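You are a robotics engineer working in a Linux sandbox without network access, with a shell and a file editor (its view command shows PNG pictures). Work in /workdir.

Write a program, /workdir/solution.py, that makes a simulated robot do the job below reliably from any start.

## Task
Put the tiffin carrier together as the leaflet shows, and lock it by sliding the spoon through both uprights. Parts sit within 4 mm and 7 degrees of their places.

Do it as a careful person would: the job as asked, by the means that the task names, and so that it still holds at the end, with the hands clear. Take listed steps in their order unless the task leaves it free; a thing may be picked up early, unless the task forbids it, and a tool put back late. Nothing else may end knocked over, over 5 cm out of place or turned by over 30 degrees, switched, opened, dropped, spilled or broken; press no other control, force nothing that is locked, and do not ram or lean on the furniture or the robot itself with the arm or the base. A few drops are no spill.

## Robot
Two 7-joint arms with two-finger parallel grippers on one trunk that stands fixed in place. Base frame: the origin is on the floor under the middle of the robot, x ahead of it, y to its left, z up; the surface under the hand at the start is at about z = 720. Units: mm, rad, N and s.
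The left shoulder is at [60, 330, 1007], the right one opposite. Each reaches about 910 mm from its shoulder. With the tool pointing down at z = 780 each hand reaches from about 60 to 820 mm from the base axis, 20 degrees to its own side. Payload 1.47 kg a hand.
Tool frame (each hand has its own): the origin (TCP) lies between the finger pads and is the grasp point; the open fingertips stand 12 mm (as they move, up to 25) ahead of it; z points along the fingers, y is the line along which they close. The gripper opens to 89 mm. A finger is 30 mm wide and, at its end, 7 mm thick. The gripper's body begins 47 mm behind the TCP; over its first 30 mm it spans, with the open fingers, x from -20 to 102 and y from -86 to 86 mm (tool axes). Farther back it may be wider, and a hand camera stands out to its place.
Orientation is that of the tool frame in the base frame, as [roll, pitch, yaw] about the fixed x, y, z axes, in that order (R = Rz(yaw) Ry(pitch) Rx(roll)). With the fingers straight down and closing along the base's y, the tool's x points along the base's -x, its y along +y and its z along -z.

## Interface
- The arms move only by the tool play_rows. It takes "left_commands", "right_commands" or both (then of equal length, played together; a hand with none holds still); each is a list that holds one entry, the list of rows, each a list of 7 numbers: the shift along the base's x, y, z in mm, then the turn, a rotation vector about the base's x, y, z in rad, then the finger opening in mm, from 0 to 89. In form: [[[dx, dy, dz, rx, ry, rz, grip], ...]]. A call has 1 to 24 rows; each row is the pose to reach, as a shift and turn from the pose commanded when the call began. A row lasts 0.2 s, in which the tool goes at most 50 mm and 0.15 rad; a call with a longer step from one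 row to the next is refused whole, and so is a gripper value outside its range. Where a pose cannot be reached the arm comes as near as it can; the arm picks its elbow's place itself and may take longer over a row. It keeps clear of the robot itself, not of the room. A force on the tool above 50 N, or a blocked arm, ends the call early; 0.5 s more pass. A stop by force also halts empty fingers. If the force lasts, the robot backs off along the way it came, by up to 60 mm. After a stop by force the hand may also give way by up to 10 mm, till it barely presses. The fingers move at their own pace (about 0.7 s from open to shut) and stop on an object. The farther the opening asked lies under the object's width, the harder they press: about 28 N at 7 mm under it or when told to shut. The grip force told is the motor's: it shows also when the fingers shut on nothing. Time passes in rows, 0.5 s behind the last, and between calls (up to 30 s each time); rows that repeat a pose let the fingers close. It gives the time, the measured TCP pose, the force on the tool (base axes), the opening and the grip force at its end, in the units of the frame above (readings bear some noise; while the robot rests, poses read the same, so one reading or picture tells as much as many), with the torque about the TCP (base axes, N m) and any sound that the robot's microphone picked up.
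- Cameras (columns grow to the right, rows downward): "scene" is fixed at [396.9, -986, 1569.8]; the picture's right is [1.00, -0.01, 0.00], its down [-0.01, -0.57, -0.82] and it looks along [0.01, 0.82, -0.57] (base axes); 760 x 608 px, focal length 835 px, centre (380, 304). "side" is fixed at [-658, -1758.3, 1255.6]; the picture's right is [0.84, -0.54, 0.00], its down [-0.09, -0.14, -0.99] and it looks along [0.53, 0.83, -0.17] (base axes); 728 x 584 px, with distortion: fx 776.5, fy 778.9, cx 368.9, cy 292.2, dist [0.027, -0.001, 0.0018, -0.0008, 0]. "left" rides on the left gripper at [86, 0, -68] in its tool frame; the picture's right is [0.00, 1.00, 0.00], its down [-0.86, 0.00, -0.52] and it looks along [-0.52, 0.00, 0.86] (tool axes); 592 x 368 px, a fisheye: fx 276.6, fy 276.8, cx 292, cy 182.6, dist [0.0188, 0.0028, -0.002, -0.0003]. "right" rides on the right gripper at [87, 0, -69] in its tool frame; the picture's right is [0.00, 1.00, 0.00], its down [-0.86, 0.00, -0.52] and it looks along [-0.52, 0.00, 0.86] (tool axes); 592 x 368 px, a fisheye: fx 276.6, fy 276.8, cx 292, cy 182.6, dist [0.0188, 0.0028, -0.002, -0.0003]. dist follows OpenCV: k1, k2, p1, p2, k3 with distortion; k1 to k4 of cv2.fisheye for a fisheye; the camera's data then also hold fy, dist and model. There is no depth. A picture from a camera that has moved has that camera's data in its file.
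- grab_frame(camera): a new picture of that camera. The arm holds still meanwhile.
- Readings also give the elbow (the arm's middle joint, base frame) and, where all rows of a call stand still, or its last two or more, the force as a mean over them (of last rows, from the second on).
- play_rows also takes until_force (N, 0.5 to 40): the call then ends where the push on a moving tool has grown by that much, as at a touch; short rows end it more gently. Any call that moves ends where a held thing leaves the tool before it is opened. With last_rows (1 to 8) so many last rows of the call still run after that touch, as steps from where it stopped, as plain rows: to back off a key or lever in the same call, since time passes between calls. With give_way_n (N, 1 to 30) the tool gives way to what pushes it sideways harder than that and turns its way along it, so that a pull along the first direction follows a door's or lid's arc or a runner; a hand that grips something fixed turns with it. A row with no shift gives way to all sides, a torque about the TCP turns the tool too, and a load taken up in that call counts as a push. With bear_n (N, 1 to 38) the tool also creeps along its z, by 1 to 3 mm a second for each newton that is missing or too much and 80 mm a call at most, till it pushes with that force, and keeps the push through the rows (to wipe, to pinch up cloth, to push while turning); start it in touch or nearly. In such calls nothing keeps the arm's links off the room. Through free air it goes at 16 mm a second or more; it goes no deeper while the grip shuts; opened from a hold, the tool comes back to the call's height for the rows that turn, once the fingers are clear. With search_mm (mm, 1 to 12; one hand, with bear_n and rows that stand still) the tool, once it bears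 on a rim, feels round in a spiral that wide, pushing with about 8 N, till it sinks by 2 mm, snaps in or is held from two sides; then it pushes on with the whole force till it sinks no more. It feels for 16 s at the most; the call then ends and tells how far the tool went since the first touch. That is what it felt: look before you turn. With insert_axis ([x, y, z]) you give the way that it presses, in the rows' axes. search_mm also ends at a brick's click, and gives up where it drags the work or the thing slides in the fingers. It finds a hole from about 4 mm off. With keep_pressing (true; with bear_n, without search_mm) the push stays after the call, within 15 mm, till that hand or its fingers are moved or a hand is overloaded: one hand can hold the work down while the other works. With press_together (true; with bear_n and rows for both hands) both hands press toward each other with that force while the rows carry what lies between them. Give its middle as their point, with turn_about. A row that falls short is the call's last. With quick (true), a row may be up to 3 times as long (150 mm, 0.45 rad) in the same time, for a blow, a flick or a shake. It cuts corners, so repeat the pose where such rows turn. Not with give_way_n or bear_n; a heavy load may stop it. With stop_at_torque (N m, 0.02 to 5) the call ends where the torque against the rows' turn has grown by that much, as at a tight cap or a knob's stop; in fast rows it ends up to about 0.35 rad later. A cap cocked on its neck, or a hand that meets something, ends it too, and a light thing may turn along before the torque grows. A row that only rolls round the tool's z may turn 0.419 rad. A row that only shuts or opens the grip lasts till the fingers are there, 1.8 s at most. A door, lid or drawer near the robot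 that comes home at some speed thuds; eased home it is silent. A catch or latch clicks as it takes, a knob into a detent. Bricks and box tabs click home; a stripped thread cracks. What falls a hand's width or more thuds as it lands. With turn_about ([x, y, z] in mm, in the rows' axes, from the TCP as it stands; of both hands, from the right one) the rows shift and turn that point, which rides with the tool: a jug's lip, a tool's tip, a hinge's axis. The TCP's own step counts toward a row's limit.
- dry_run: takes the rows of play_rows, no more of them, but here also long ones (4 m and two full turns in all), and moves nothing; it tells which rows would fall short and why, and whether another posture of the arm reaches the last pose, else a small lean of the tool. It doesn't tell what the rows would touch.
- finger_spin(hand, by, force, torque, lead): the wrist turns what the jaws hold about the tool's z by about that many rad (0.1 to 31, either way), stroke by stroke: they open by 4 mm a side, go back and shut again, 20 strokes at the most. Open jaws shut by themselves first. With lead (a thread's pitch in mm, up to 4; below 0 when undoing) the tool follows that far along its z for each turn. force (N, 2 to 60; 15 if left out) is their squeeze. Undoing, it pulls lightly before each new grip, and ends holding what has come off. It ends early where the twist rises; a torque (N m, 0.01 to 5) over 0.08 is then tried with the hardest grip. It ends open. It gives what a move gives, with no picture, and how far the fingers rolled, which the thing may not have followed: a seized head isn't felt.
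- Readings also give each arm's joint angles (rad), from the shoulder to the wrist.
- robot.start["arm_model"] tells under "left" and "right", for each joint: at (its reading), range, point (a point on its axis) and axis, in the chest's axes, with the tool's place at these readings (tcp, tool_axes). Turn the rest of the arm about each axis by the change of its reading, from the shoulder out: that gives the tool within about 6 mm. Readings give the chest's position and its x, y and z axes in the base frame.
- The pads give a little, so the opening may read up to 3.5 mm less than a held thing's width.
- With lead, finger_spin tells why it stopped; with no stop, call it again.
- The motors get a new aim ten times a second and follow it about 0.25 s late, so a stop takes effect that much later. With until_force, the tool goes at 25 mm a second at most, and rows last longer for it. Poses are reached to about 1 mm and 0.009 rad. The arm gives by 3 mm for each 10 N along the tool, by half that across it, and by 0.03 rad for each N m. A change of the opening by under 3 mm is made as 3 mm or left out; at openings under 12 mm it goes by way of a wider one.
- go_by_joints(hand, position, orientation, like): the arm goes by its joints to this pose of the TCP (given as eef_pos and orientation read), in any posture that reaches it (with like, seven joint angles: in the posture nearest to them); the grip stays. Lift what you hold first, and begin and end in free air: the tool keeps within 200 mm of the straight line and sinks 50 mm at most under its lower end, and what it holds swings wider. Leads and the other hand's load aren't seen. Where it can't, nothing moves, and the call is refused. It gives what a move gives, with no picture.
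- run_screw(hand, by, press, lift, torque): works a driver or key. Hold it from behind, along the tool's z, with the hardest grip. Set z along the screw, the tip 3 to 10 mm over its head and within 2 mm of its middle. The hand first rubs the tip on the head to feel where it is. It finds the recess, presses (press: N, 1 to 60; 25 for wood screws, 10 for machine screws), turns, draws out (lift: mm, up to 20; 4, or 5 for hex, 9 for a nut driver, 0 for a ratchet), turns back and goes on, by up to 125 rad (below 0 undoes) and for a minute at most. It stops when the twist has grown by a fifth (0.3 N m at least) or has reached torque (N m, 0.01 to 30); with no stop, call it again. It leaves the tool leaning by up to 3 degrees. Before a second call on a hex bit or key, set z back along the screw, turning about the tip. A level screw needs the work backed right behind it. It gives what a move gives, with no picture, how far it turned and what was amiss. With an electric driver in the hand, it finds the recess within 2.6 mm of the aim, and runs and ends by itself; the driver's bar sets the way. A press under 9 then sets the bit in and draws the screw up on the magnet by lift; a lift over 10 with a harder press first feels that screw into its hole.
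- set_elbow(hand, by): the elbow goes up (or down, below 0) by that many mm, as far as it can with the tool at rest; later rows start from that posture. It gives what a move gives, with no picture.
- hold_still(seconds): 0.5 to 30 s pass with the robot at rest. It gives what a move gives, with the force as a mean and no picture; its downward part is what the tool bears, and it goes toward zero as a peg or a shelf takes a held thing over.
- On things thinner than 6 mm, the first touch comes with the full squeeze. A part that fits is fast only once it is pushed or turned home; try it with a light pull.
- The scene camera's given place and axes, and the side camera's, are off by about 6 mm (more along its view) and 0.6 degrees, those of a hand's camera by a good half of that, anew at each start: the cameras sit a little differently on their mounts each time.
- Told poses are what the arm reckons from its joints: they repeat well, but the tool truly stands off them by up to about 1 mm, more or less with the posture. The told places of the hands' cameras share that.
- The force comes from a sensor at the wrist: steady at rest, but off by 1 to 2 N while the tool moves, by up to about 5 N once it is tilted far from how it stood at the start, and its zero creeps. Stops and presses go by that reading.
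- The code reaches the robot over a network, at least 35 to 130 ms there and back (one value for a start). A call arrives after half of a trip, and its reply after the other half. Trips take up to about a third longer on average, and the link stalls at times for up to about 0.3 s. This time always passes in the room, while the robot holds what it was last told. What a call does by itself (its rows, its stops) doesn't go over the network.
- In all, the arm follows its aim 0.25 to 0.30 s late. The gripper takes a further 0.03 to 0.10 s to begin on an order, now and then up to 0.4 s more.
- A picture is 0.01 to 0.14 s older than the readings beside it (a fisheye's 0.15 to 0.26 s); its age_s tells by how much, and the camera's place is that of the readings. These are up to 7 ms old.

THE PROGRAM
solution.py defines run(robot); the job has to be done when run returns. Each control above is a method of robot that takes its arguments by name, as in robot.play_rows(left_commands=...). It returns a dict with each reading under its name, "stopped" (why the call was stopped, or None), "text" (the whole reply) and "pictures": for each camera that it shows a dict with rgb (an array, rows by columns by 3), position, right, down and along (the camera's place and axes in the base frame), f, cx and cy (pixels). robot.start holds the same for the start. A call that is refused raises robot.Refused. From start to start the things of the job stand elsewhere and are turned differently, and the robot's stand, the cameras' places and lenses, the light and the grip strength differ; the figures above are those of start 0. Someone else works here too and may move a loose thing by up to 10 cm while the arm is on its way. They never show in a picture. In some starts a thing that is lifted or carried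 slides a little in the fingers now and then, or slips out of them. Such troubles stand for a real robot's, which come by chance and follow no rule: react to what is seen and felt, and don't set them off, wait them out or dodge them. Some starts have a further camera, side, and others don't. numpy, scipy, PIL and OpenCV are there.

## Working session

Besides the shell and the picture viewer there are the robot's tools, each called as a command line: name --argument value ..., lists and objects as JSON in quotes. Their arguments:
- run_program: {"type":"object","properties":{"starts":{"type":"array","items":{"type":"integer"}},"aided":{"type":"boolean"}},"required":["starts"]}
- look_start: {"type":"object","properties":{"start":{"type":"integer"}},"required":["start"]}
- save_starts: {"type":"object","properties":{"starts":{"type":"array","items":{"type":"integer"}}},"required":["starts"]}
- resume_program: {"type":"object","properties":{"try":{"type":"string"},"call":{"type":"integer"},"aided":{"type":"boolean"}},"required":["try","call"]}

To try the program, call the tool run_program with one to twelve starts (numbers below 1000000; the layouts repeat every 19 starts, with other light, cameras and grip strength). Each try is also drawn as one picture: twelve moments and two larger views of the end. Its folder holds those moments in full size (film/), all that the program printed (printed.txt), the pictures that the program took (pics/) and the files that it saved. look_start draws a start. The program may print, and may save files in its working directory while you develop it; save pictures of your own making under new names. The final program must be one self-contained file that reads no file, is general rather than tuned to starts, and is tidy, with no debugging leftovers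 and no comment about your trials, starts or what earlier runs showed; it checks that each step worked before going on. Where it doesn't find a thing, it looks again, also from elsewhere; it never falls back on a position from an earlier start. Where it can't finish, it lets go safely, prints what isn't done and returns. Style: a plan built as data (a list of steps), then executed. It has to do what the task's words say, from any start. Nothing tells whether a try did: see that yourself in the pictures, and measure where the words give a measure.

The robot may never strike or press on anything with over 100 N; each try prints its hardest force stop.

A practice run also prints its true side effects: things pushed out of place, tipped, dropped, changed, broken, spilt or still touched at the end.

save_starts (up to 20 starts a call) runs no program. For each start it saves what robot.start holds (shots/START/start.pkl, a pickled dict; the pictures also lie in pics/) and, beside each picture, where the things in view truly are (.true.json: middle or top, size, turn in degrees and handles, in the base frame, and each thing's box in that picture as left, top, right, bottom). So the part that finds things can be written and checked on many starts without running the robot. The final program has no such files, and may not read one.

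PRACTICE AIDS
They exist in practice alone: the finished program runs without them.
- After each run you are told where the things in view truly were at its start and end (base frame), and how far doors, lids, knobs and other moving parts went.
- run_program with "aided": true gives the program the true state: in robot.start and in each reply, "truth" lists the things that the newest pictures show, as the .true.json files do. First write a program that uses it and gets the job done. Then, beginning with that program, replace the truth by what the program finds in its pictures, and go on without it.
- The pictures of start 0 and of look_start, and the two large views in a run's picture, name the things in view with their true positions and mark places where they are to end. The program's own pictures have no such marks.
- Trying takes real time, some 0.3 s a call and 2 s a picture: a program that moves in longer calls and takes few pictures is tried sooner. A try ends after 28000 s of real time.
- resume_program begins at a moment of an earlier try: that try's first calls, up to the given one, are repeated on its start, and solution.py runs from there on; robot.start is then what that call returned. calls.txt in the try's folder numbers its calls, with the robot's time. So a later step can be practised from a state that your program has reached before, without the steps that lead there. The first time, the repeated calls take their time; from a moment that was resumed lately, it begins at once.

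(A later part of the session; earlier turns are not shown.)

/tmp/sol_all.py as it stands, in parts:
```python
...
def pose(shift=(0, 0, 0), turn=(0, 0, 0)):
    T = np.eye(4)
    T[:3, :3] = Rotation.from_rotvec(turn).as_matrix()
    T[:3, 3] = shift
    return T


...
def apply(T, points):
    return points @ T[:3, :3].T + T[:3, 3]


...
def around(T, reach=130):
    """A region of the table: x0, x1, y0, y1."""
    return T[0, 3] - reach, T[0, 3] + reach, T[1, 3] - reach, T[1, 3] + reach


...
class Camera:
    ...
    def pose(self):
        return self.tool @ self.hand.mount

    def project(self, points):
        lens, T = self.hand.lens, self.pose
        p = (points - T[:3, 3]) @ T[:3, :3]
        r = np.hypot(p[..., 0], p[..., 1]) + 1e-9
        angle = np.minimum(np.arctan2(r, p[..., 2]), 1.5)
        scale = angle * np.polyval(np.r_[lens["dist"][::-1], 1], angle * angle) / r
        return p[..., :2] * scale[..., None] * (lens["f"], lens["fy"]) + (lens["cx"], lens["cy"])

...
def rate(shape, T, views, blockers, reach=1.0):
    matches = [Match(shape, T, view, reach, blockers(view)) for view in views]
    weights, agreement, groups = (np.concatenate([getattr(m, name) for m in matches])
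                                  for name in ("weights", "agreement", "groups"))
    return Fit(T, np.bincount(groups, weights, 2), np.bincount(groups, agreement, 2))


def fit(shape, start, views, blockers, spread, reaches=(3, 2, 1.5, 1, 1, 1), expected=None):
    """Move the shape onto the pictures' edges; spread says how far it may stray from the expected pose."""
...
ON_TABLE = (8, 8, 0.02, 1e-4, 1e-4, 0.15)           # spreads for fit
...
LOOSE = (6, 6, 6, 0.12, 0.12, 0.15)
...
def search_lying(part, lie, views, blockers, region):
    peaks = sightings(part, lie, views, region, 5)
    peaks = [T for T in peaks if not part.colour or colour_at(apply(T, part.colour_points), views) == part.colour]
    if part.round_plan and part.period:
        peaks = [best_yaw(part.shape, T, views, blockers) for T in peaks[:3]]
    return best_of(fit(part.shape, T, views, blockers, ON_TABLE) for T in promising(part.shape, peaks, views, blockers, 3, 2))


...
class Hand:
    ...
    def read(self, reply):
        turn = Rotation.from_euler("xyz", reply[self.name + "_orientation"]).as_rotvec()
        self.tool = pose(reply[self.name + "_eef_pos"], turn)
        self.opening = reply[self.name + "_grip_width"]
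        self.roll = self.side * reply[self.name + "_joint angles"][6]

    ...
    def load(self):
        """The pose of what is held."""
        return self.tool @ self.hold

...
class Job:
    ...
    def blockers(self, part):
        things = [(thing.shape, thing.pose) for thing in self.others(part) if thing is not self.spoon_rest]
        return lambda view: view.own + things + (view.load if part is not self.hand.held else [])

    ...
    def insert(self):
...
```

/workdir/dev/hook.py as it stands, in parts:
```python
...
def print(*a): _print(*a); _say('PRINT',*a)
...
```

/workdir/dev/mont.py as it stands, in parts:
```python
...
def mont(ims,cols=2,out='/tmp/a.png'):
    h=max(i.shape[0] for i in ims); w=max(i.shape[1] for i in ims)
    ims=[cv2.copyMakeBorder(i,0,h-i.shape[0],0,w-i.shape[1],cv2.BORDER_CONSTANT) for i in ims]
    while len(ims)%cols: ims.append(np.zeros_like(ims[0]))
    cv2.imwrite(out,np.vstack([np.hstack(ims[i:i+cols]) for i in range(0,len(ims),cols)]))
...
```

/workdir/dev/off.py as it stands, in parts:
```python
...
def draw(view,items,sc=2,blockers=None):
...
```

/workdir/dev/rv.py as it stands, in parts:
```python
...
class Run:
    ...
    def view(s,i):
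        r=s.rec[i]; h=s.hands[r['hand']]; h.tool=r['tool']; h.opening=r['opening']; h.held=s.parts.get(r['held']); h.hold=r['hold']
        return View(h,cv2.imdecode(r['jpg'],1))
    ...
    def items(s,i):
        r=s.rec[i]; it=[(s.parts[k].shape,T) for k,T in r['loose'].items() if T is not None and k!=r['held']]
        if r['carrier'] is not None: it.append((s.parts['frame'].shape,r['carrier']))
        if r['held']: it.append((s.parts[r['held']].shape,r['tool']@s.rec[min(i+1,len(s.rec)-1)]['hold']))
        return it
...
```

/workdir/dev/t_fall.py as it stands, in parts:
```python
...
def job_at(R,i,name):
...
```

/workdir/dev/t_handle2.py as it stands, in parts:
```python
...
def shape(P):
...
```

View /tmp/a.png

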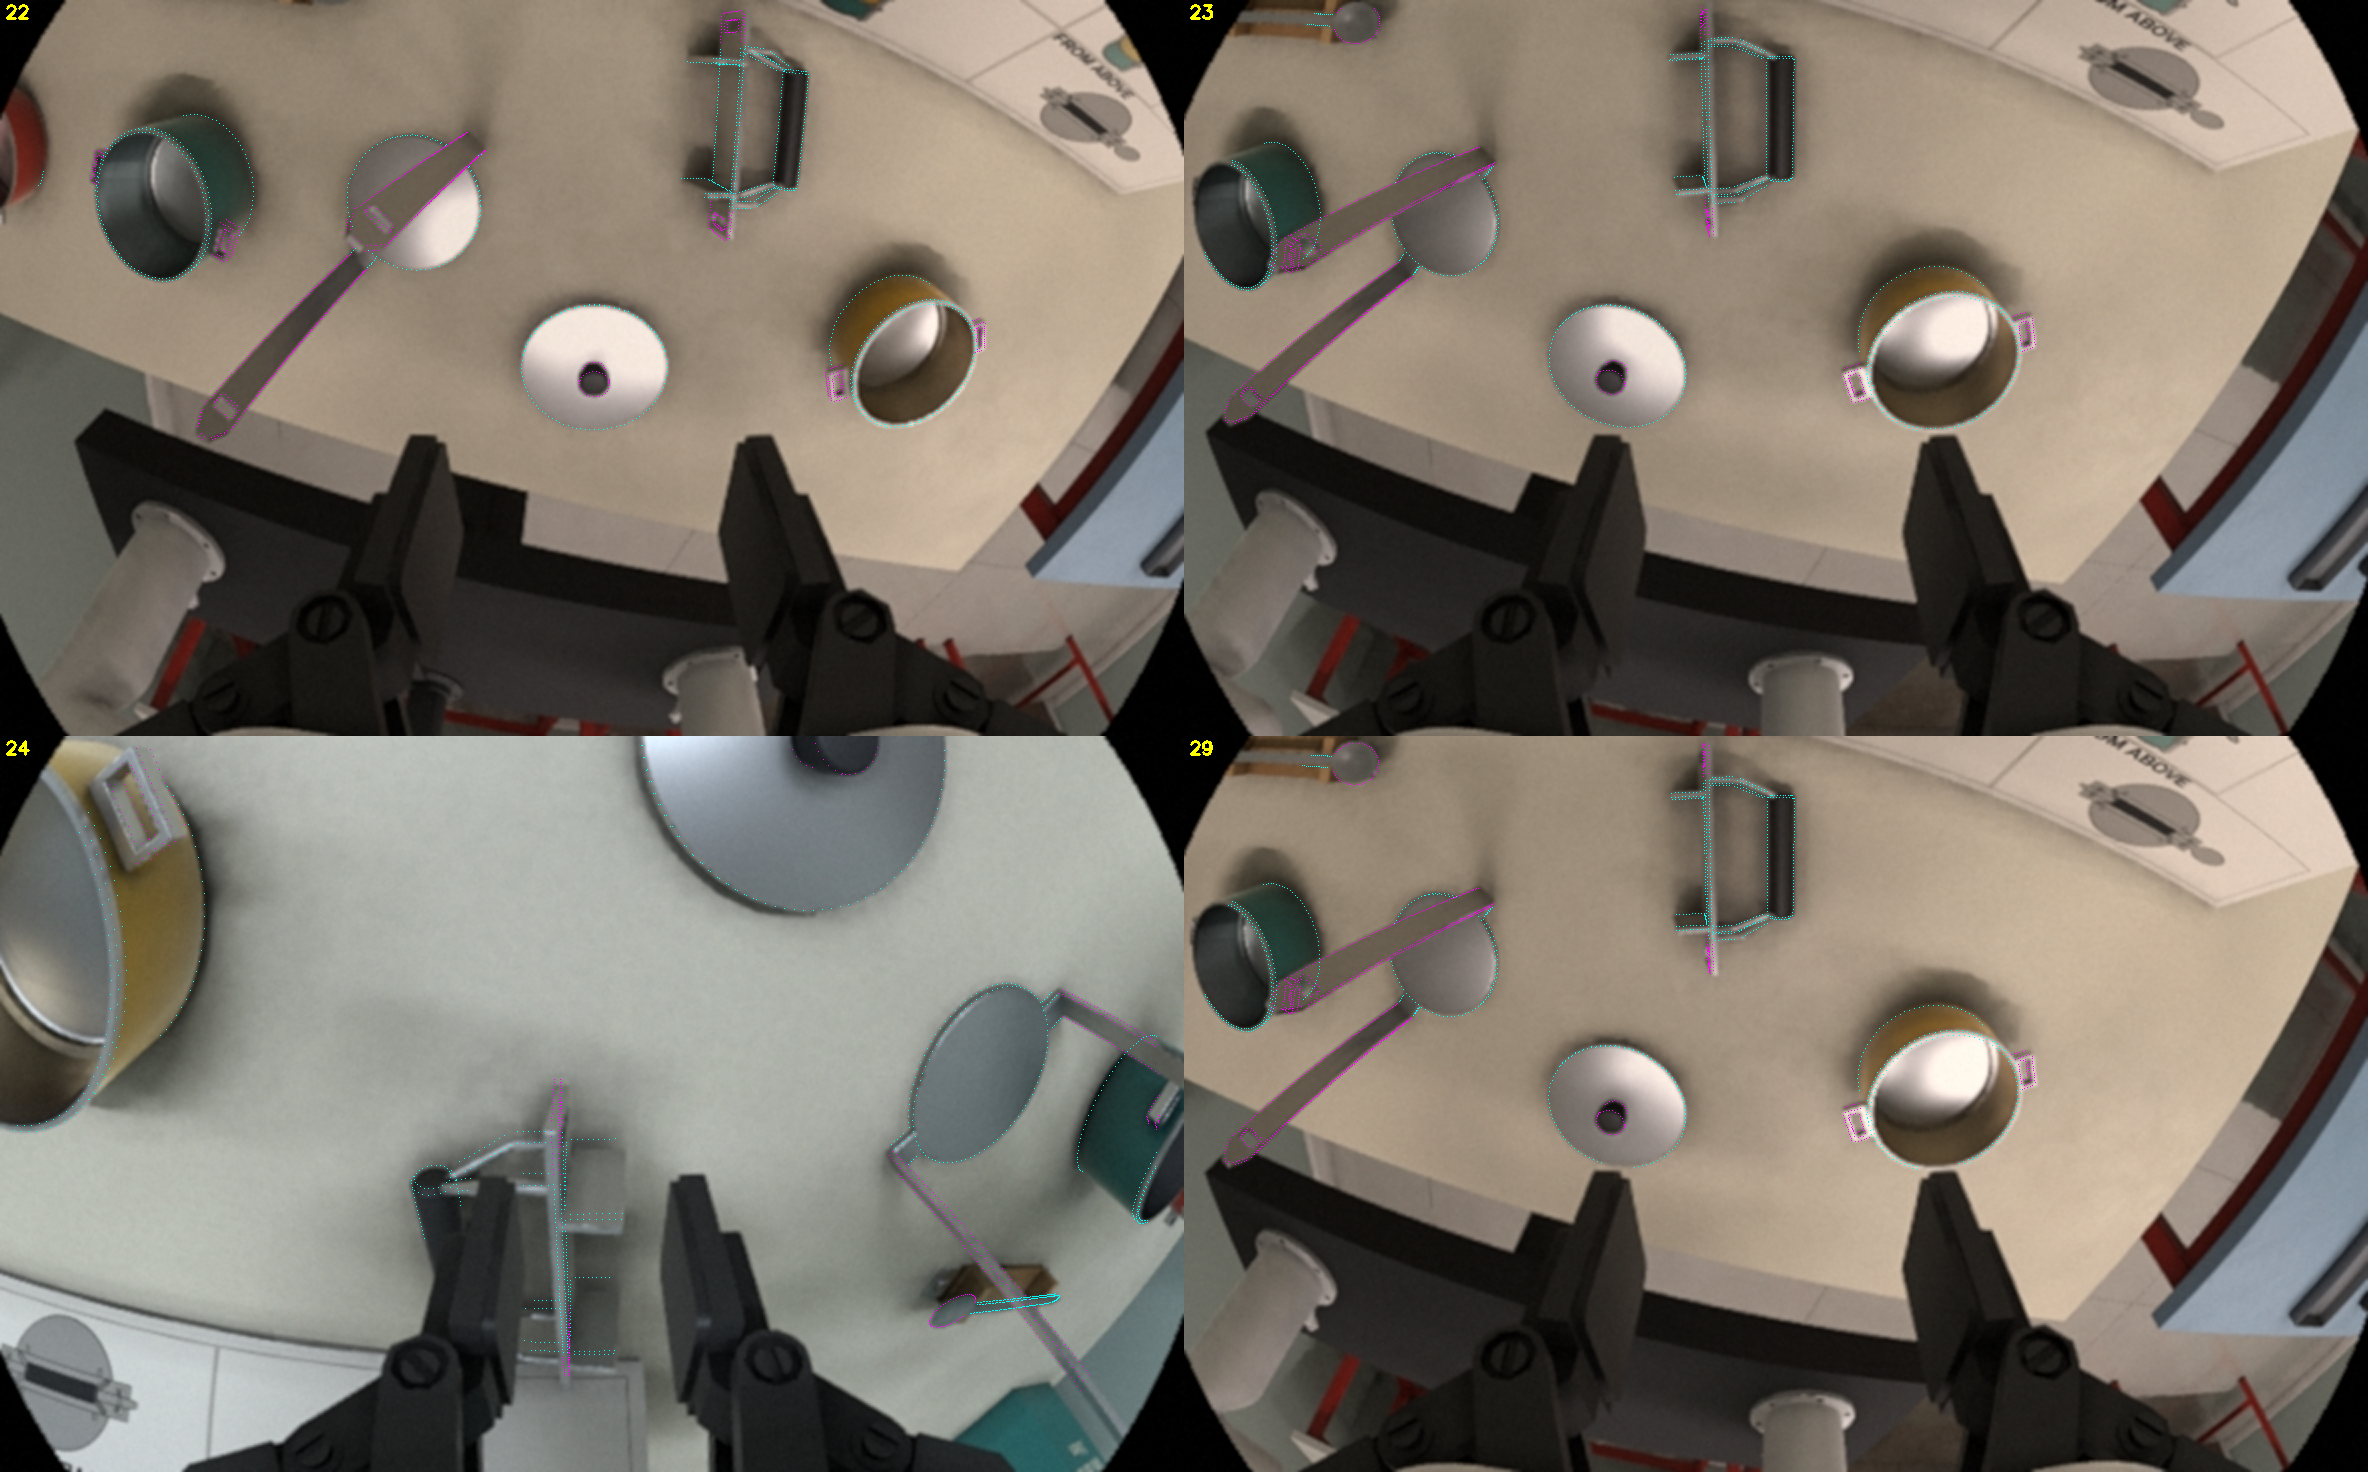

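```bash
cd /workdir; python - <<'E'
import cv2,numpy as np
ims=[cv2.resize(cv2.imread(f'shots/{n}/pics/000_scene.png'),(570,456)) for n in (5,6,8,9,11,13,14,18,0)]
cv2.imwrite('/tmp/b.png',np.vstack([np.hstack(ims[i:i+3]) for i in (0,3,6)]))
E
grep -n "spot handle\|grasp\|PRINT\|DROP\|TRUE" runs/013_start1/log.txt | cut -c1-260 | head -70
```

```text
6:18 42s spot handle [0, 1, 2, 3, 4, 5] True 1:0.53[0.59 0.47]567 1:0.19[0.30 0.13]243 last 0.17[0.20 0.13]411 [574.0 -62.0 720.0] 23.6 err [-0.0 1.0 0.3] yaw -0.4 tilt 0.0/0
13:18 42s spot handle [0, 1, 2, 3, 4, 5] True  last 0.55[0.61 0.49]567 [574.1 -62.5 720.0] 23.6 err [0.1 0.5 0.3] yaw -0.4 tilt 0.0/0
16:19 42s === grasp handle right [0.0 0.0 64.0] [0.00 -0.00 -1.00] [1.00 0.00 0.00] twin 0
17:20 74s    TRUE handle at [574.0 -63.0 756.0 -156.0 0.0] [720.0, 793.0] tool [574 -63 999] w 43.6
18:23 82s spot handle [6] True 1:0.63[0.74 0.53]332 1:0.21[0.17 0.22]377 0:0.63[0.74 0.53]332 last 0.63[0.74 0.53]332 [574.4 -62.5 720.0] 23.5 err [0.4 0.5 0.3] yaw -0.5 tilt 0.0/0
19:26 87s spot handle [7] True  last 0.67[0.65 0.68]369 [574.2 -62.8 720.0] 23.5 err [0.2 0.2 0.3] yaw -0.5 tilt 0.0/0
20:29 91s    TRUE handle in tool [-0.9 -0.1 27.3 -179.6 0.0] [745.0, 818.0] tool [574 -63 809] w 15.6
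22:32 98s    TRUE handle in tool [-0.4 -0.3 27.1 179.6 7.0] [871.0, 959.0] tool [540 -120 942] w 15.2
23:32 98s !!!! DROP handle [540.3 -119.7 941.9]
25:33 99s    TRUE handle at [573.0 -67.0 756.0 -168.0 0.0] [720.0, 793.0] tool [540 -120 942] w 60.1
26:33 99s PRINT Setback: dropped on purpose.
27:43 113s spot handle [9, 10, 11, 12] True 1:0.60[0.61 0.58]787 1:0.20[0.16 0.21]205 3:0.21[0.13 0.36]123 5:0.27[0.23 0.31]884 0:0.06[0.06 0.06]833 last 0.06[0.06 0.06]833 [572.9 -67.3 720.0] 11.8 err [-0.1 -0.3 0.3] yaw -0.2 tilt 0.0/0
28:47 147s spot handle [13, 14] True 1:0.68[0.75 0.62]435 1:0.25[0.30 0.20]441 5:0.42[0.40 0.41]442 0:0.68[0.75 0.62]435 last 0.68[0.75 0.62]435 [572.9 -66.5 720.0] 12.0 err [-0.1 0.5 0.3] yaw -0.0 tilt 0.0/0
30:48 147s === grasp handle right [0.0 0.0 64.0] [0.00 -0.00 -1.00] [1.00 0.00 0.00] twin 0
31:52 161s spot handle [15] True 1:0.69[0.76 0.61]331 1:0.19[0.16 0.21]399 0:0.69[0.75 0.62]331 last 0.69[0.75 0.62]331 [572.9 -66.8 720.0] 11.9 err [-0.1 0.2 0.3] yaw -0.1 tilt 0.0/0
32:55 166s spot handle [16] True  last 0.71[0.66 0.74]370 [572.7 -66.9 720.0] 11.9 err [-0.3 0.1 0.3] yaw -0.1 tilt 0.0/0
33:58 170s    TRUE handle in tool [0.3 0.0 27.5 -179.9 0.0] [745.0, 819.0] tool [573 -67 810] w 15.2
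35:61 176s    TRUE handle in tool [0.8 -0.6 26.9 -179.6 21.0] [830.0, 922.0] tool [560 -21 901] w 15.2
36:61 176s !!!! DROP handle [559.7 -20.6 901.2]
38:62 178s    TRUE handle at [617.0 -82.0 735.0 -162.0 104.0] [707.0, 763.0] tool [560 -21 902] w 60.1
39:62 178s PRINT Setback: dropped on purpose.
42:72 194s spot handle [18, 19, 20, 21] True 1:0.24[0.21 0.26]793 1:0.48[0.53 0.43]817 3:0.15[0.16 0.12]325 5:0.52[0.56 0.48]822 0:0.07[0.08 0.06]847 last 0.07[0.08 0.06]847 [605.4 -46.5 743.1] 18.3 err [-0.5 1.7 1.4] yaw 0.3 tilt 100.7/104
43:76 220s spot handle [22, 23] True 1:0.33[0.28 0.38]345 1:0.54[0.62 0.46]473 5:0.59[0.64 0.53]466 0:0.52[0.58 0.44]477 last 0.52[0.58 0.44]477 [606.3 -47.7 735.8] 18.2 err [0.4 0.2 -4.7] yaw 0.2 tilt 98.7/104
45:78 230s === grasp handle left [67.0 -15.0 21.6] [0.00 1.00 0.00] [1.00 0.00 0.00] twin 180
46:82 244s spot handle [24] False 1:0.35[0.37 0.30]183 1:0.33[0.36 0.28]266 0:0.35[0.35 0.33]295 last 0.35[0.35 0.33]295 [606.3 -47.7 735.8] 18.2 err [0.4 0.2 -4.7] yaw 0.2 tilt 98.7/104
47:82 244s PRINT Setback: the handle is not where it was.
48:92 259s spot handle [25, 26, 27, 28] True 1:0.21[0.23 0.19]590 1:0.45[0.54 0.37]943 3:0.15[0.13 0.16]860 5:0.47[0.53 0.41]944 0:0.46[0.53 0.39]937 last 0.46[0.53 0.39]937 [606.4 -47.2 736.7] 18.0 err [0.3 0.6 -3.8] yaw -0.0 tilt 98.8/104
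49:97 292s spot handle [29, 30] True 1:0.31[0.26 0.34]348 1:0.43[0.46 0.39]474 5:0.54[0.59 0.47]466 0:0.48[0.57 0.40]465 last 0.48[0.57 0.40]465 [605.6 -47.2 730.0] 17.9 err [-0.5 0.4 -9.1] yaw -0.1 tilt 96.5/104
51:97 292s PRINT STUCK the handle cannot be reached
52:99 305s PRINT The handle is in place.
54:100 305s === grasp spoon left [77.3 0.0 6.0] [-0.15 -0.00 -0.99] [0.99 -0.00 -0.15] twin 0
55:101 311s    TRUE spoon at [630.0 251.0 744.0 -90.0 0.0] [741.0, 747.0] tool [630 174 1000] w 46.0
58:110 328s    TRUE spoon in tool [-76.4 0.8 18.9 0.2 0.0] [766.0, 772.0] tool [630 174 776] w 26.4
60:114 337s    TRUE spoon in tool [-75.4 0.5 18.7 -0.5 10.0] [924.0, 936.0] tool [435 -145 936] w 26.4
61:114 337s !!!! DROP spoon [435.1 -144.7 936.3]
63:115 338s    TRUE spoon at [381.0 -194.0 722.0 46.0 1.0] [717.0, 726.0] tool [435 -146 937] w 60.1
64:115 338s PRINT Setback: dropped on purpose.
68:132 379s === grasp spoon right [-30.0 -0.0 25.0] [0.00 0.00 -1.00] [-1.00 0.00 0.00] twin 0
72:144 410s    TRUE spoon in tool [-24.1 -0.4 23.3 179.9 1.0] [742.0, 751.0] tool [364 -211 770] w 7.9
75:150 415s    TRUE spoon in tool [-25.0 -0.4 23.8 179.9 13.0] [999.0, 1014.0] tool [366 -194 1030] w 7.9
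76:151 420s    TRUE spoon in tool [-25.3 0.1 24.5 179.3 30.0] [1044.0, 1065.0] tool [367 -169 1076] w 7.9
77:152 424s    TRUE spoon in tool [-24.7 -0.2 23.5 179.1 43.0] [1077.0, 1102.0] tool [369 -152 1108] w 7.9
78:153 429s    TRUE spoon in tool [-53.4 0.4 110.5 1.2 43.0] [1077.0, 1102.0] tool [483 -108 1168] w 88.9
81:156 434s    TRUE spoon in tool [715.8 22.2 -27.8 51.3 43.0] [1077.0, 1102.0] tool [300 560 1060] w 88.9
83:157 440s    TRUE spoon in tool [-24.6 0.0 23.5 179.9 19.0] [1024.0, 1039.0] tool [384 -198 1055] w 7.9
84:158 444s    TRUE spoon in tool [-24.5 -0.1 24.5 179.8 1.0] [980.0, 989.0] tool [397 -238 1010] w 7.9
85:159 446s    TRUE spoon in tool [-24.7 0.6 24.2 180.0 24.0] [950.0, 1008.0] tool [397 -238 996] w 7.9
86:159 446s !!!! DROP spoon [397.4 -238.2 996.2]
88:160 447s    TRUE spoon at [391.0 -199.0 722.0 140.0 1.0] [717.0, 726.0] tool [397 -238 996] w 60.5
89:160 447s PRINT Setback: dropped on purpose.
93:175 476s === grasp spoon right [-30.0 -0.0 25.0] [0.00 0.00 -1.00] [-1.00 0.00 0.00] twin 0
97:186 502s    TRUE spoon in tool [-25.7 0.7 23.7 179.5 1.0] [742.0, 751.0] tool [411 -216 771] w 7.9
99:190 508s    TRUE spoon in tool [-26.3 0.1 24.2 -179.5 45.0] [1076.0, 1103.0] tool [428 -168 1108] w 7.9
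100:191 512s    TRUE spoon in tool [-55.2 -0.2 109.3 -0.7 45.0] [1076.0, 1103.0] tool [348 -72 1167] w 88.9
103:194 518s    TRUE spoon in tool [717.5 20.3 -28.3 -100.9 45.0] [1076.0, 1103.0] tool [300 560 1060] w 88.9
105:195 519s    TRUE spoon in tool [-26.3 -0.1 24.1 -179.5 45.0] [1076.0, 1103.0] tool [428 -168 1108] w 7.9
106:196 522s    TRUE spoon in tool [-25.6 -0.1 23.7 179.8 1.0] [970.0, 979.0] tool [375 -9 1000] w 7.9
112:200 529s    TRUE spoon in tool [-25.9 0.0 24.3 -179.7 1.0] [970.0, 980.0] tool [366 184 1000] w 7.9
113:203 539s    TRUE spoon in tool [-102.0 -140.6 224.5 98.9 1.0] [892.0, 901.0] tool [584 269 1031] w 88.9
114:204 540s    TRUE spoon in tool [-78.8 -181.1 214.6 92.9 1.0] [892.0, 901.0] tool [598 256 1030] w 88.9
119:208 543s    TRUE spoon in tool [-25.5 0.2 24.0 -179.6 2.0] [891.0, 899.0] tool [365 184 920] w 7.9
131:224 563s PRINT Setback: the carrier has moved.
132:228 578s    TRUE spoon in tool [347.3 66.6 74.5 -136.0 1.0] [971.0, 979.0] tool [313 546 1059] w 88.9
133:229 579s    TRUE spoon in tool [365.5 18.4 85.7 -129.8 1.0] [971.0, 978.0] tool [300 560 1060] w 88.9
135:231 580s    TRUE spoon in tool [-25.7 -0.2 24.1 -179.7 1.0] [971.0, 978.0] tool [365 183 1000] w 7.9
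136:232 583s    TRUE spoon in tool [-25.7 -0.3 24.1 -179.8 7.0] [964.0, 994.0] tool [552 124 1000] w 7.9
141:235 585s PRINT Setback: the carrier is not where it was.
143:239 591s    TRUE spoon in tool [-26.2 0.5 24.6 -179.9 1.0] [972.0, 979.0] tool [427 -38 1000] w 7.9
149:243 599s    TRUE spoon in tool [-25.7 0.3 24.6 179.7 1.0] [972.0, 979.0] tool [414 151 1000] w 7.9
150:246 608s    TRUE spoon in tool [-98.4 -102.3 219.2 94.2 1.0] [892.0, 900.0] tool [589 270 1032] w 88.9
```

View /tmp/b.png

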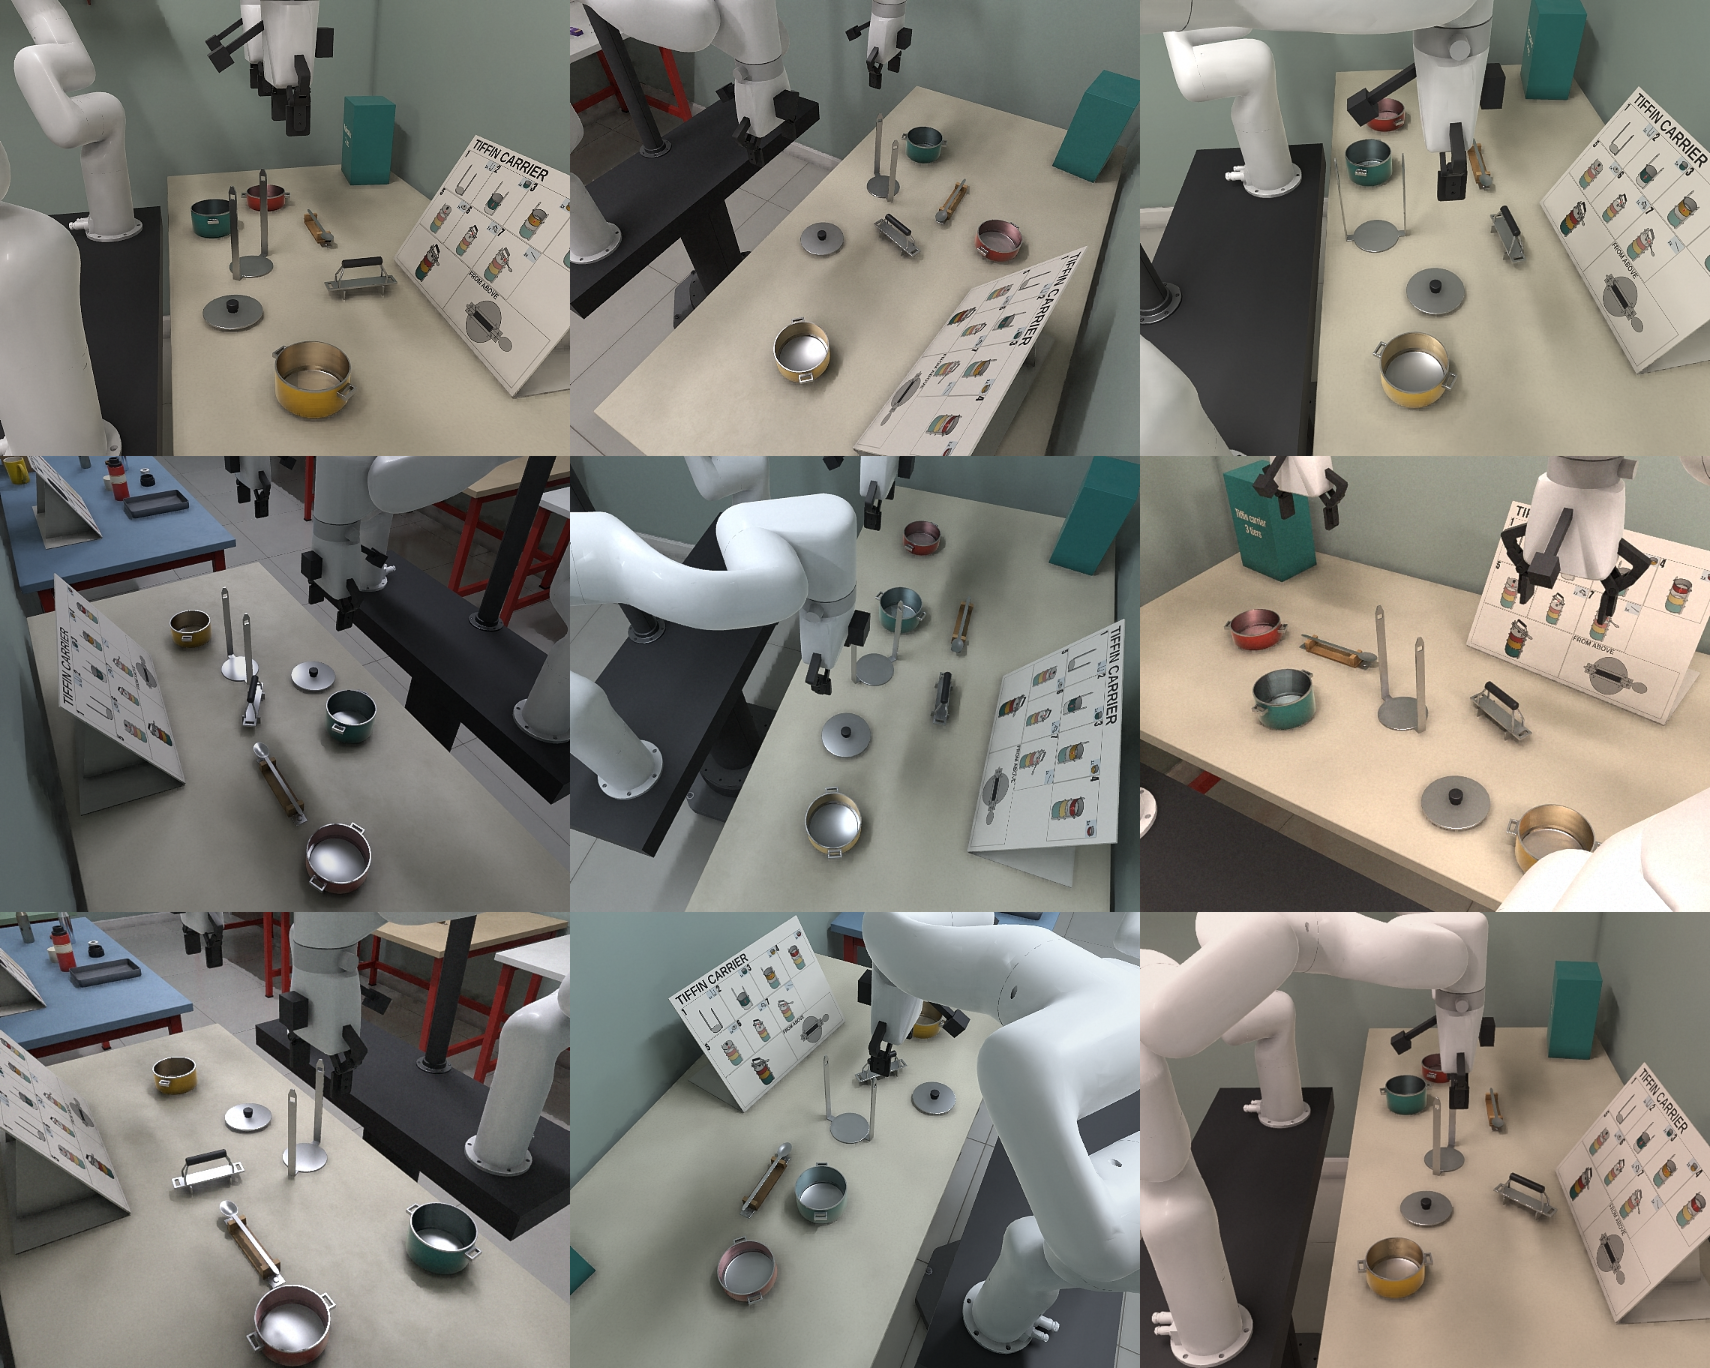

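```bash
cd /workdir; cat > /tmp/t1.py <<'E'
import sys; sys.path.insert(0,'/workdir/dev')
from t_fall import *
R=Run('013_start1'); job=job_at(R,22,'handle'); p=job.part
ims=[]
views=[R.view(i) for i in (18,19,20,21,22,23)]
f=search_lying(p,p.lies[1],views,job.blockers(p),around(p.pose,100)); print(f.merit,f.pose[:3,3],np.degrees(Rotation.from_matrix(f.pose[:3,:3]).as_euler('xyz')))
g=fit(p.shape,f.pose,views,job.blockers(p),LOOSE); print(g.merit,g.pose[:3,3],np.degrees(Rotation.from_matrix(g.pose[:3,:3]).as_euler('xyz')))
for i in (22,23,24,29,30):
    v=R.view(i); h=fit(p.shape,f.pose,[v],job.blockers(p),ON_TABLE); print(i,rate(p.shape,f.pose,[v],job.blockers(p)).merit,h.merit,h.confirmed/(h.shown+3),h.pose[:3,3])
    im=draw(v,[(p.shape,f.pose)],4,job.blockers(p)); c=(v.project(apply(f.pose,np.array([0,0,35.])))*4).astype(int)
    x,y=np.clip(c-(300,350),0,(im.shape[1]-600,im.shape[0]-700)); ims.append(lab(im[y:y+700,x:x+600].copy(),i))
mont(ims,3)
E
python /tmp/t1.py
```

```text
0.4971496537365599 [605.77 -48.33 744.06] [104.45   0.    18.47]
0.5198017354121646 [605.79 -48.1  746.84] [105.17   0.31  18.51]
22 0.5191973239378264 0.5148097093898726 [0.59 0.43] [605.88 -48.63 744.06]
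23 0.5580067638710339 0.5581161369679699 [0.64 0.46] [605.9  -48.45 744.06]
24 0.3596480296205875 0.4192546317946118 [0.48 0.35] [606.55 -49.05 744.06]
29 0.5058028363298027 0.5266998287386825 [0.63 0.42] [606.76 -49.   744.06]
30 0.33034465812422725 0.5204707780504486 [0.6  0.43] [605.11 -46.59 744.06]
```

View /tmp/a.png

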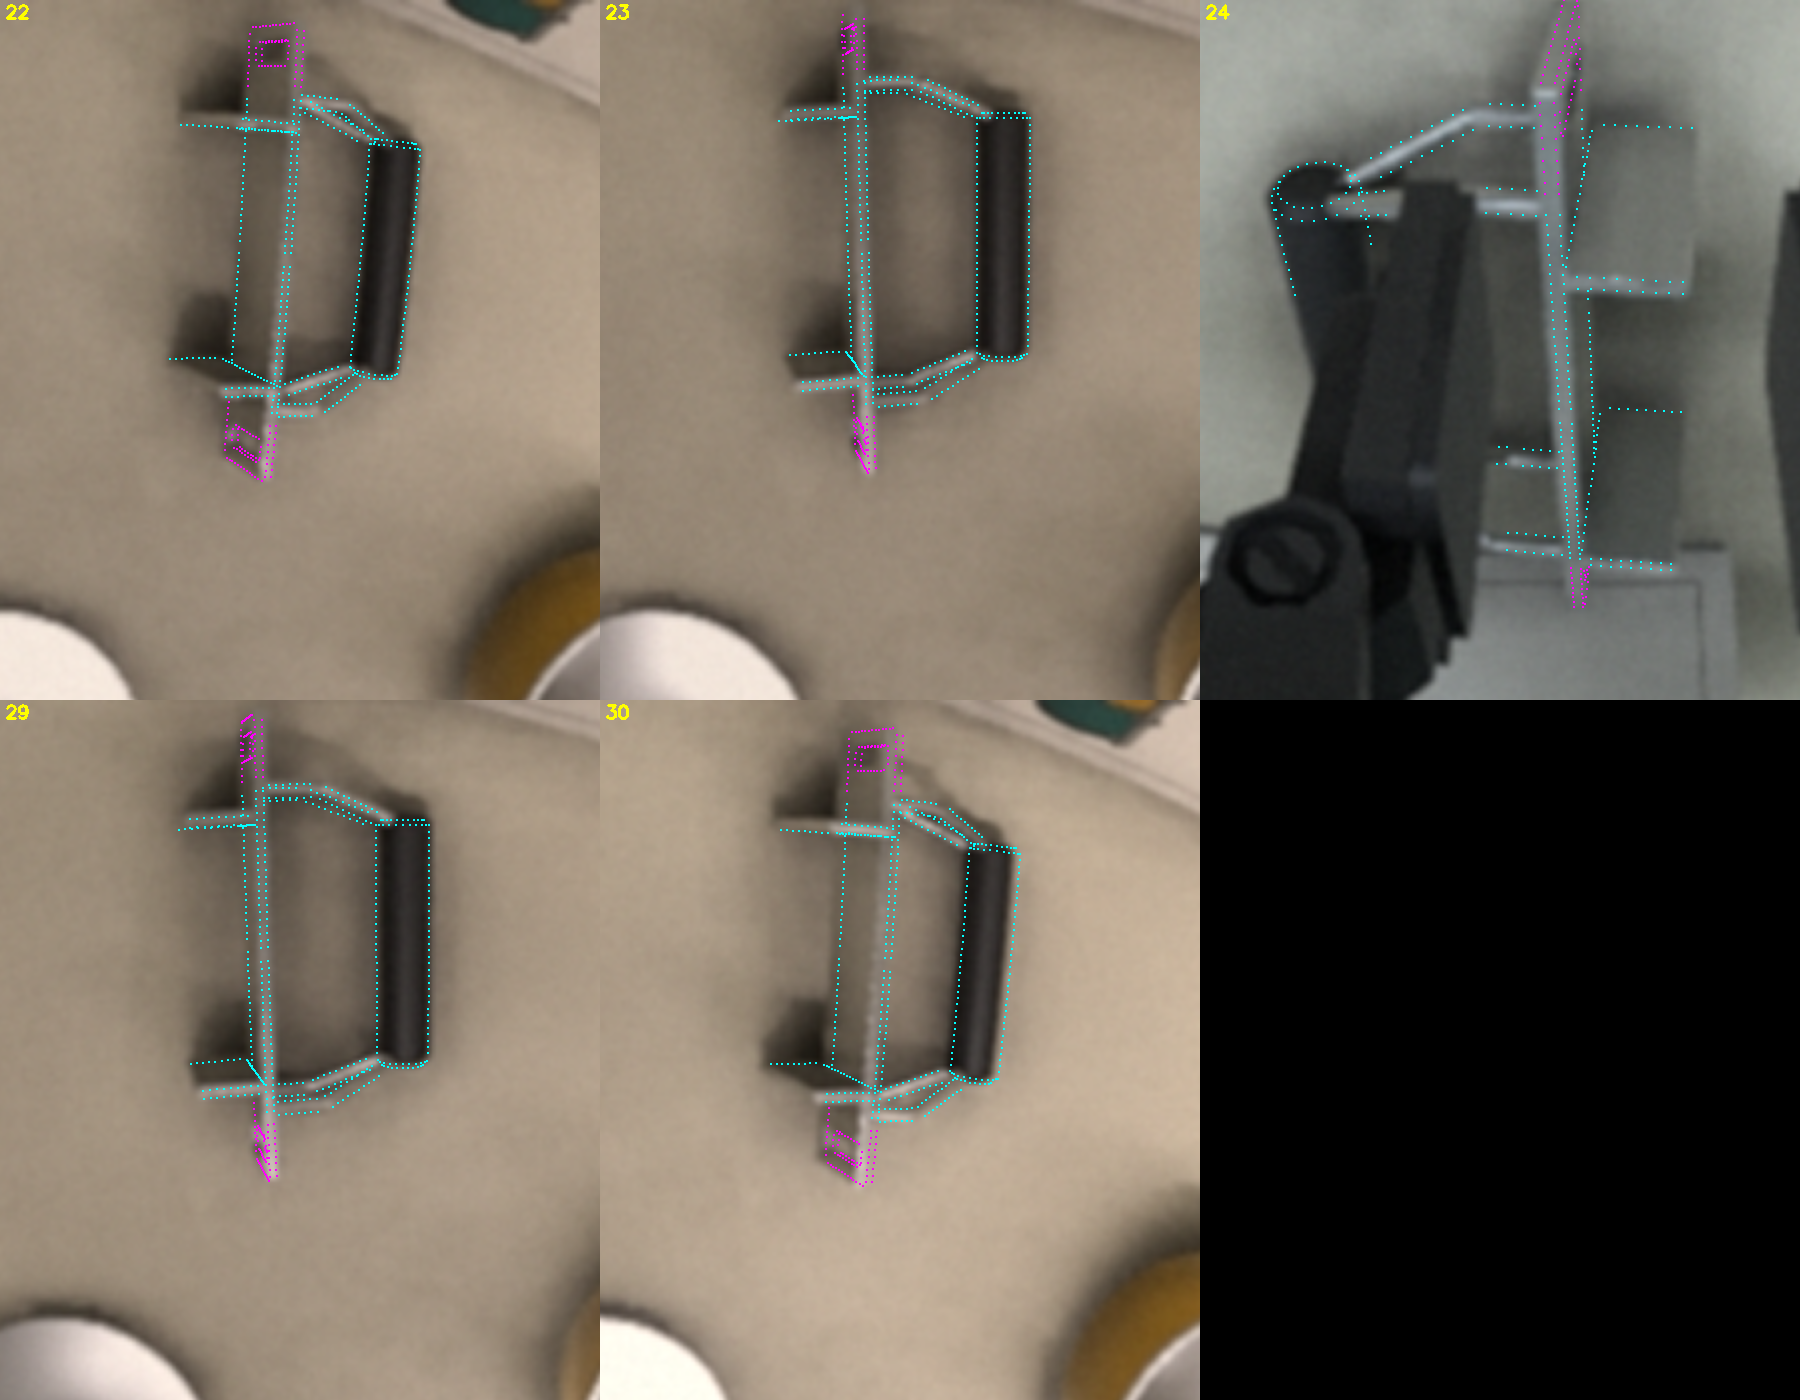

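```bash
cd /workdir; cat > /tmp/t1.py <<'E'
import sys; sys.path.insert(0,'/workdir/dev')
from t_fall import *
np.set_printoptions(precision=4)
R=Run('013_start1')
for i in (22,23,29,30): print(i,R.rec[i]['hand'],R.rec[i]['tool'][:3,3],Rotation.from_matrix(R.rec[i]['tool'][:3,:3]).as_euler('xyz'))
print({k:v for k,v in R.start['pictures']['left'].items() if k!='rgb'})
E
python /tmp/t1.py; ls runs/013_start1 runs/013_start1/pics | head -30; sed -n 88,100p runs/013_start1/calls.txt | cut -c1-200; ls runs/013_start1/pics | sed -n 40,80p
```

```text
22 right [ 539.6   -5.5 1000.1] [-3.14   0.002  0.319]
23 right [ 576.6 -119.4 1000.2] [-3.14   0.002  0.321]
29 right [ 577.2 -119.6  999.4] [-3.1412 -0.004   0.316 ]
30 right [539.7  -5.2 999.5] [-3.1412 -0.004   0.316 ]
{'position': array([ 339.8,  183.2, 1074.4]), 'right': array([0.0006, 1.    , 0.    ]), 'down': array([ 0.8561, -0.0005,  0.5168]), 'along': array([ 0.5168, -0.0003, -0.8561]), 'f': 276.6, 'cx': 292.0, 'cy': 182.6, 'fy': 276.8, 'dist': array([ 0.0188,  0.0028, -0.002 , -0.0003]), 'model': 'fisheye', 'age_s': 0.187}
runs/013_start1:
calls.txt
ck.pkl
film
film.png
log.txt
pics
printed.txt
solution.py
views.pkl

runs/013_start1/pics:
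000_left.json
000_left.png
000_right.json
000_right.png
000_scene.json
000_scene.png
000_side.json
000_side.png
004_left.json
004_left.png
008_left.json
008_left.png
012_left.json
012_left.png
016_right.json
016_right.png
020_right.json
020_right.png
88 256.3 s play_rows
89 257.5 s play_rows
90 257.5 s grab_frame
91 259.0 s play_rows
92 259.0 s grab_frame
93 287.1 s play_rows
94 290.6 s play_rows
95 290.7 s grab_frame
96 292.3 s play_rows
97 292.3 s grab_frame
98 300.8 s play_rows
99 304.7 s play_rows
100 306.8 s dry_run
067_right.png
071_right.json
071_right.png
075_right.json
075_right.png
083_right.json
083_right.png
085_right.json
085_right.png
088_right.json
088_right.png
091_right.json
091_right.png
094_right.json
094_right.png
096_right.json
096_right.png
104_left.json
104_left.png
107_left.json
107_left.png
109_left.json
109_left.png
113_left.json
113_left.png
115_left.json
115_left.png
119_right.json
119_right.png
121_right.json
121_right.png
129_left.json
129_left.png
133_left.json
133_left.png
137_left.json
137_left.png
146_left.json
146_left.png
148_left.json
148_left.png
```

```bash
cd /workdir; cat > /tmp/t1.py <<'E'
import sys,json; sys.path.insert(0,'/workdir/dev')
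from t_fall import *
np.set_printoptions(precision=4)
R=Run('013_start1')
fs=sorted(glob.glob('runs/013_start1/pics/*.json')); fs=[f for f in fs if '/000_' not in f]
print(len(fs),len(R.rec)); print(open(fs[0]).read())
for r,f in list(zip(R.rec,fs))[:60]:
    d=json.load(open(f)); h=R.hands[r['hand']]
    T=r['tool']@h.told_mount
    print(r['i'],f[-14:],d.get('age_s'),np.round(T[:3,3]-d['position'],2),np.round(T[:3,2]-d['along'],4))
E
python /tmp/t1.py
```

```text
149 149
{"position": [338.3, 371.7, 1129.1], "right": [-0.6878, 0.7259, -0.0007], "down": [0.6214, 0.5893, 0.5163], "along": [0.3752, 0.3548, -0.8564], "f": 276.6, "cx": 292.0, "cy": 182.6, "fy": 276.8, "dist": [0.0188, 0.0028, -0.002, -0.0003], "model": "fisheye", "age_s": 0.172}
0 /004_left.json 0.172 [-0.31 -0.37 -0.1 ] [0.0002 0.0003 0.0003]
1 /008_left.json 0.172 [-0.13 -0.23  0.03] [ 0.0003  0.0006 -0.0003]
2 /012_left.json 0.168 [-0.14 -0.18  0.  ] [ 0.0009 -0.0003 -0.0003]
3 016_right.json 0.231 [0.32 0.21 0.1 ] [-0.0011 -0.0003 -0.0003]
4 020_right.json 0.231 [-0.11  0.11  0.27] [-0.0006 -0.0016 -0.0009]
5 024_right.json 0.227 [ 0.06 -0.5   0.03] [ 0.0011  0.0012 -0.0009]
6 031_right.json 0.21 [-0.1  -0.14  0.26] [ 0.0013 -0.0004 -0.0007]
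7 035_right.json 0.237 [ 0.    0.06 -0.14] [ 0.0012 -0.0002 -0.0006]
8 040_right.json 0.207 [ 0.05  0.04 -0.01] [ 0.0003  0.0005 -0.0003]
9 048_right.json 0.236 [-0.05 -0.02 -0.44] [-0.0004 -0.0011 -0.0005]
10 050_right.json 0.218 [-0.12  0.32  0.17] [ 0.0001 -0.001  -0.0006]
11 054_right.json 0.221 [ 0.34 -0.06  0.04] [-0.0001  0.0007 -0.0004]
12 056_right.json 0.218 [ 0.48  0.18 -0.23] [-0.0022  0.0001 -0.0006]
13 059_right.json 0.232 [-0.09 -0.72 -0.07] [ 0.0017  0.0008 -0.001 ]
14 061_right.json 0.231 [ 0.12 -0.3   0.14] [ 0.0018 -0.0005 -0.0009]
15 067_right.json 0.222 [-0.06 -0.44 -0.13] [ 0.0012  0.0005 -0.0008]
16 071_right.json 0.213 [ 0.24 -0.14 -0.03] [ 0.0009  0.0003 -0.0006]
17 075_right.json 0.211 [ 0.04 -0.34  0.37] [ 0.0008  0.0007 -0.0005]
18 083_right.json 0.214 [-0.37  0.32 -0.07] [ 0.0002 -0.0004 -0.0003]
19 085_right.json 0.228 [-0.1  -0.21  0.13] [-0.0001 -0.0005 -0.0002]
20 088_right.json 0.214 [0.28 0.17 0.13] [-0.0007 -0.0005  0.0001]
21 091_right.json 0.225 [0.32 0.1  0.1 ] [-0.0007  0.0005 -0.0005]
22 094_right.json 0.232 [ 0.05 -0.37  0.23] [ 0.0008  0.0007 -0.0005]
23 096_right.json 0.212 [-0.2  -0.41  0.03] [ 0.001  -0.0002 -0.0005]
24 /104_left.json 0.178 [ 0.33  0.15 -0.18] [-0.0008  0.0003 -0.0003]
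25 /107_left.json 0.187 [ 0.06 -0.1  -0.07] [-0.      0.0008  0.0004]
26 /109_left.json 0.193 [-0.04 -0.28  0.13] [ 0.0016 -0.0001  0.0005]
27 /113_left.json 0.169 [-0.02 -0.02 -0.17] [ 0.0008  0.0004 -0.0005]
28 /115_left.json 0.172 [ 0.22  0.29 -0.07] [ 0.0007  0.0006 -0.0006]
29 119_right.json 0.232 [-0.48 -0.27 -0.36] [ 0.001   0.0003 -0.0005]
30 121_right.json 0.219 [ 0.02 -0.27  0.24] [ 0.0008  0.0012 -0.0007]
31 /129_left.json 0.181 [-0.28 -0.15 -0.47] [0.0011 0.0002 0.0002]
32 /133_left.json 0.195 [-0.16  0.05 -0.37] [0.0011 0.0001 0.0001]
33 /137_left.json 0.175 [-0.06 -0.05 -0.57] [0.0008 0.0002 0.0002]
34 /146_left.json 0.165 [ 0.12  0.19 -0.07] [ 0.0003 -0.0006 -0.0001]
35 /148_left.json 0.164 [ 0.15  0.03 -0.27] [ 0.0006 -0.0003  0.0002]
36 /151_left.json 0.189 [ 0.2  -0.37 -0.23] [ 0.0004  0.0001 -0.0002]
37 /153_left.json 0.18 [-0.15 -0.04 -0.13] [ 0.0009  0.0001 -0.0003]
38 157_right.json 0.207 [ 0.12 -0.45 -0.24] [-0.0001 -0.      0.0001]
39 159_right.json 0.213 [ 0.4  -0.43 -0.07] [ 0.0014  0.0006 -0.0008]
40 166_right.json 0.213 [-0.08  0.08 -0.16] [-0.0012 -0.0005 -0.0007]
41 169_right.json 0.236 [ 0.02  0.08 -0.06] [-0.0007 -0.0011 -0.0007]
42 174_right.json 0.211 [-0.15  0.05 -0.04] [ 0.0003 -0.0013 -0.0004]
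43 184_right.json 0.239 [0.11 0.15 0.05] [0.0007 0.001  0.0012]
44 /185_left.json 0.175 [-0.33 -0.28  0.18] [-0.0003  0.0008 -0.0001]
45 194_right.json 0.224 [-0.14 -0.04 -0.27] [-0.0001 -0.0004 -0.0001]
46 196_right.json 0.212 [-0.24  0.02 -0.34] [ 0.0008  0.0001 -0.0001]
47 199_right.json 0.228 [ 0.09 -0.05  0.2 ] [ 0.0008  0.0012 -0.0005]
48 201_right.json 0.235 [ 0.27  0.27 -0.3 ] [-0.0001  0.0003 -0.0002]
49 204_right.json 0.208 [-0.51  0.27 -0.17] [ 0.0007 -0.0001 -0.0004]
50 206_right.json 0.215 [-0.55 -0.18 -0.07] [ 0.0015  0.0007 -0.0004]
51 211_right.json 0.211 [-0.45 -0.27  0.03] [ 0.0013 -0.0005 -0.0007]
52 214_right.json 0.231 [-0.35 -0.27  0.03] [ 0.0012 -0.0005 -0.0007]
53 220_right.json 0.219 [-0.35 -0.07  0.13] [ 0.001  -0.0011 -0.0009]
54 225_right.json 0.23 [-0.46 -0.14  0.3 ] [ 0.0021  0.0014 -0.0002]
55 /226_left.json 0.186 [ 0.02 -0.11 -0.04] [-0.0004 -0.0004  0.0001]
56 230_right.json 0.23 [-0.5   0.24 -0.57] [ 0.0005 -0.0014 -0.0008]
57 232_right.json 0.226 [-0.27 -0.07 -0.17] [ 0.001   0.0001 -0.0005]
58 /239_left.json 0.19 [-0.18 -0.26 -0.35] [-0.0002  0.      0.0003]
59 240_right.json 0.211 [ 0.14  0.3  -0.37] [ 0.0017 -0.0008 -0.0011]
```

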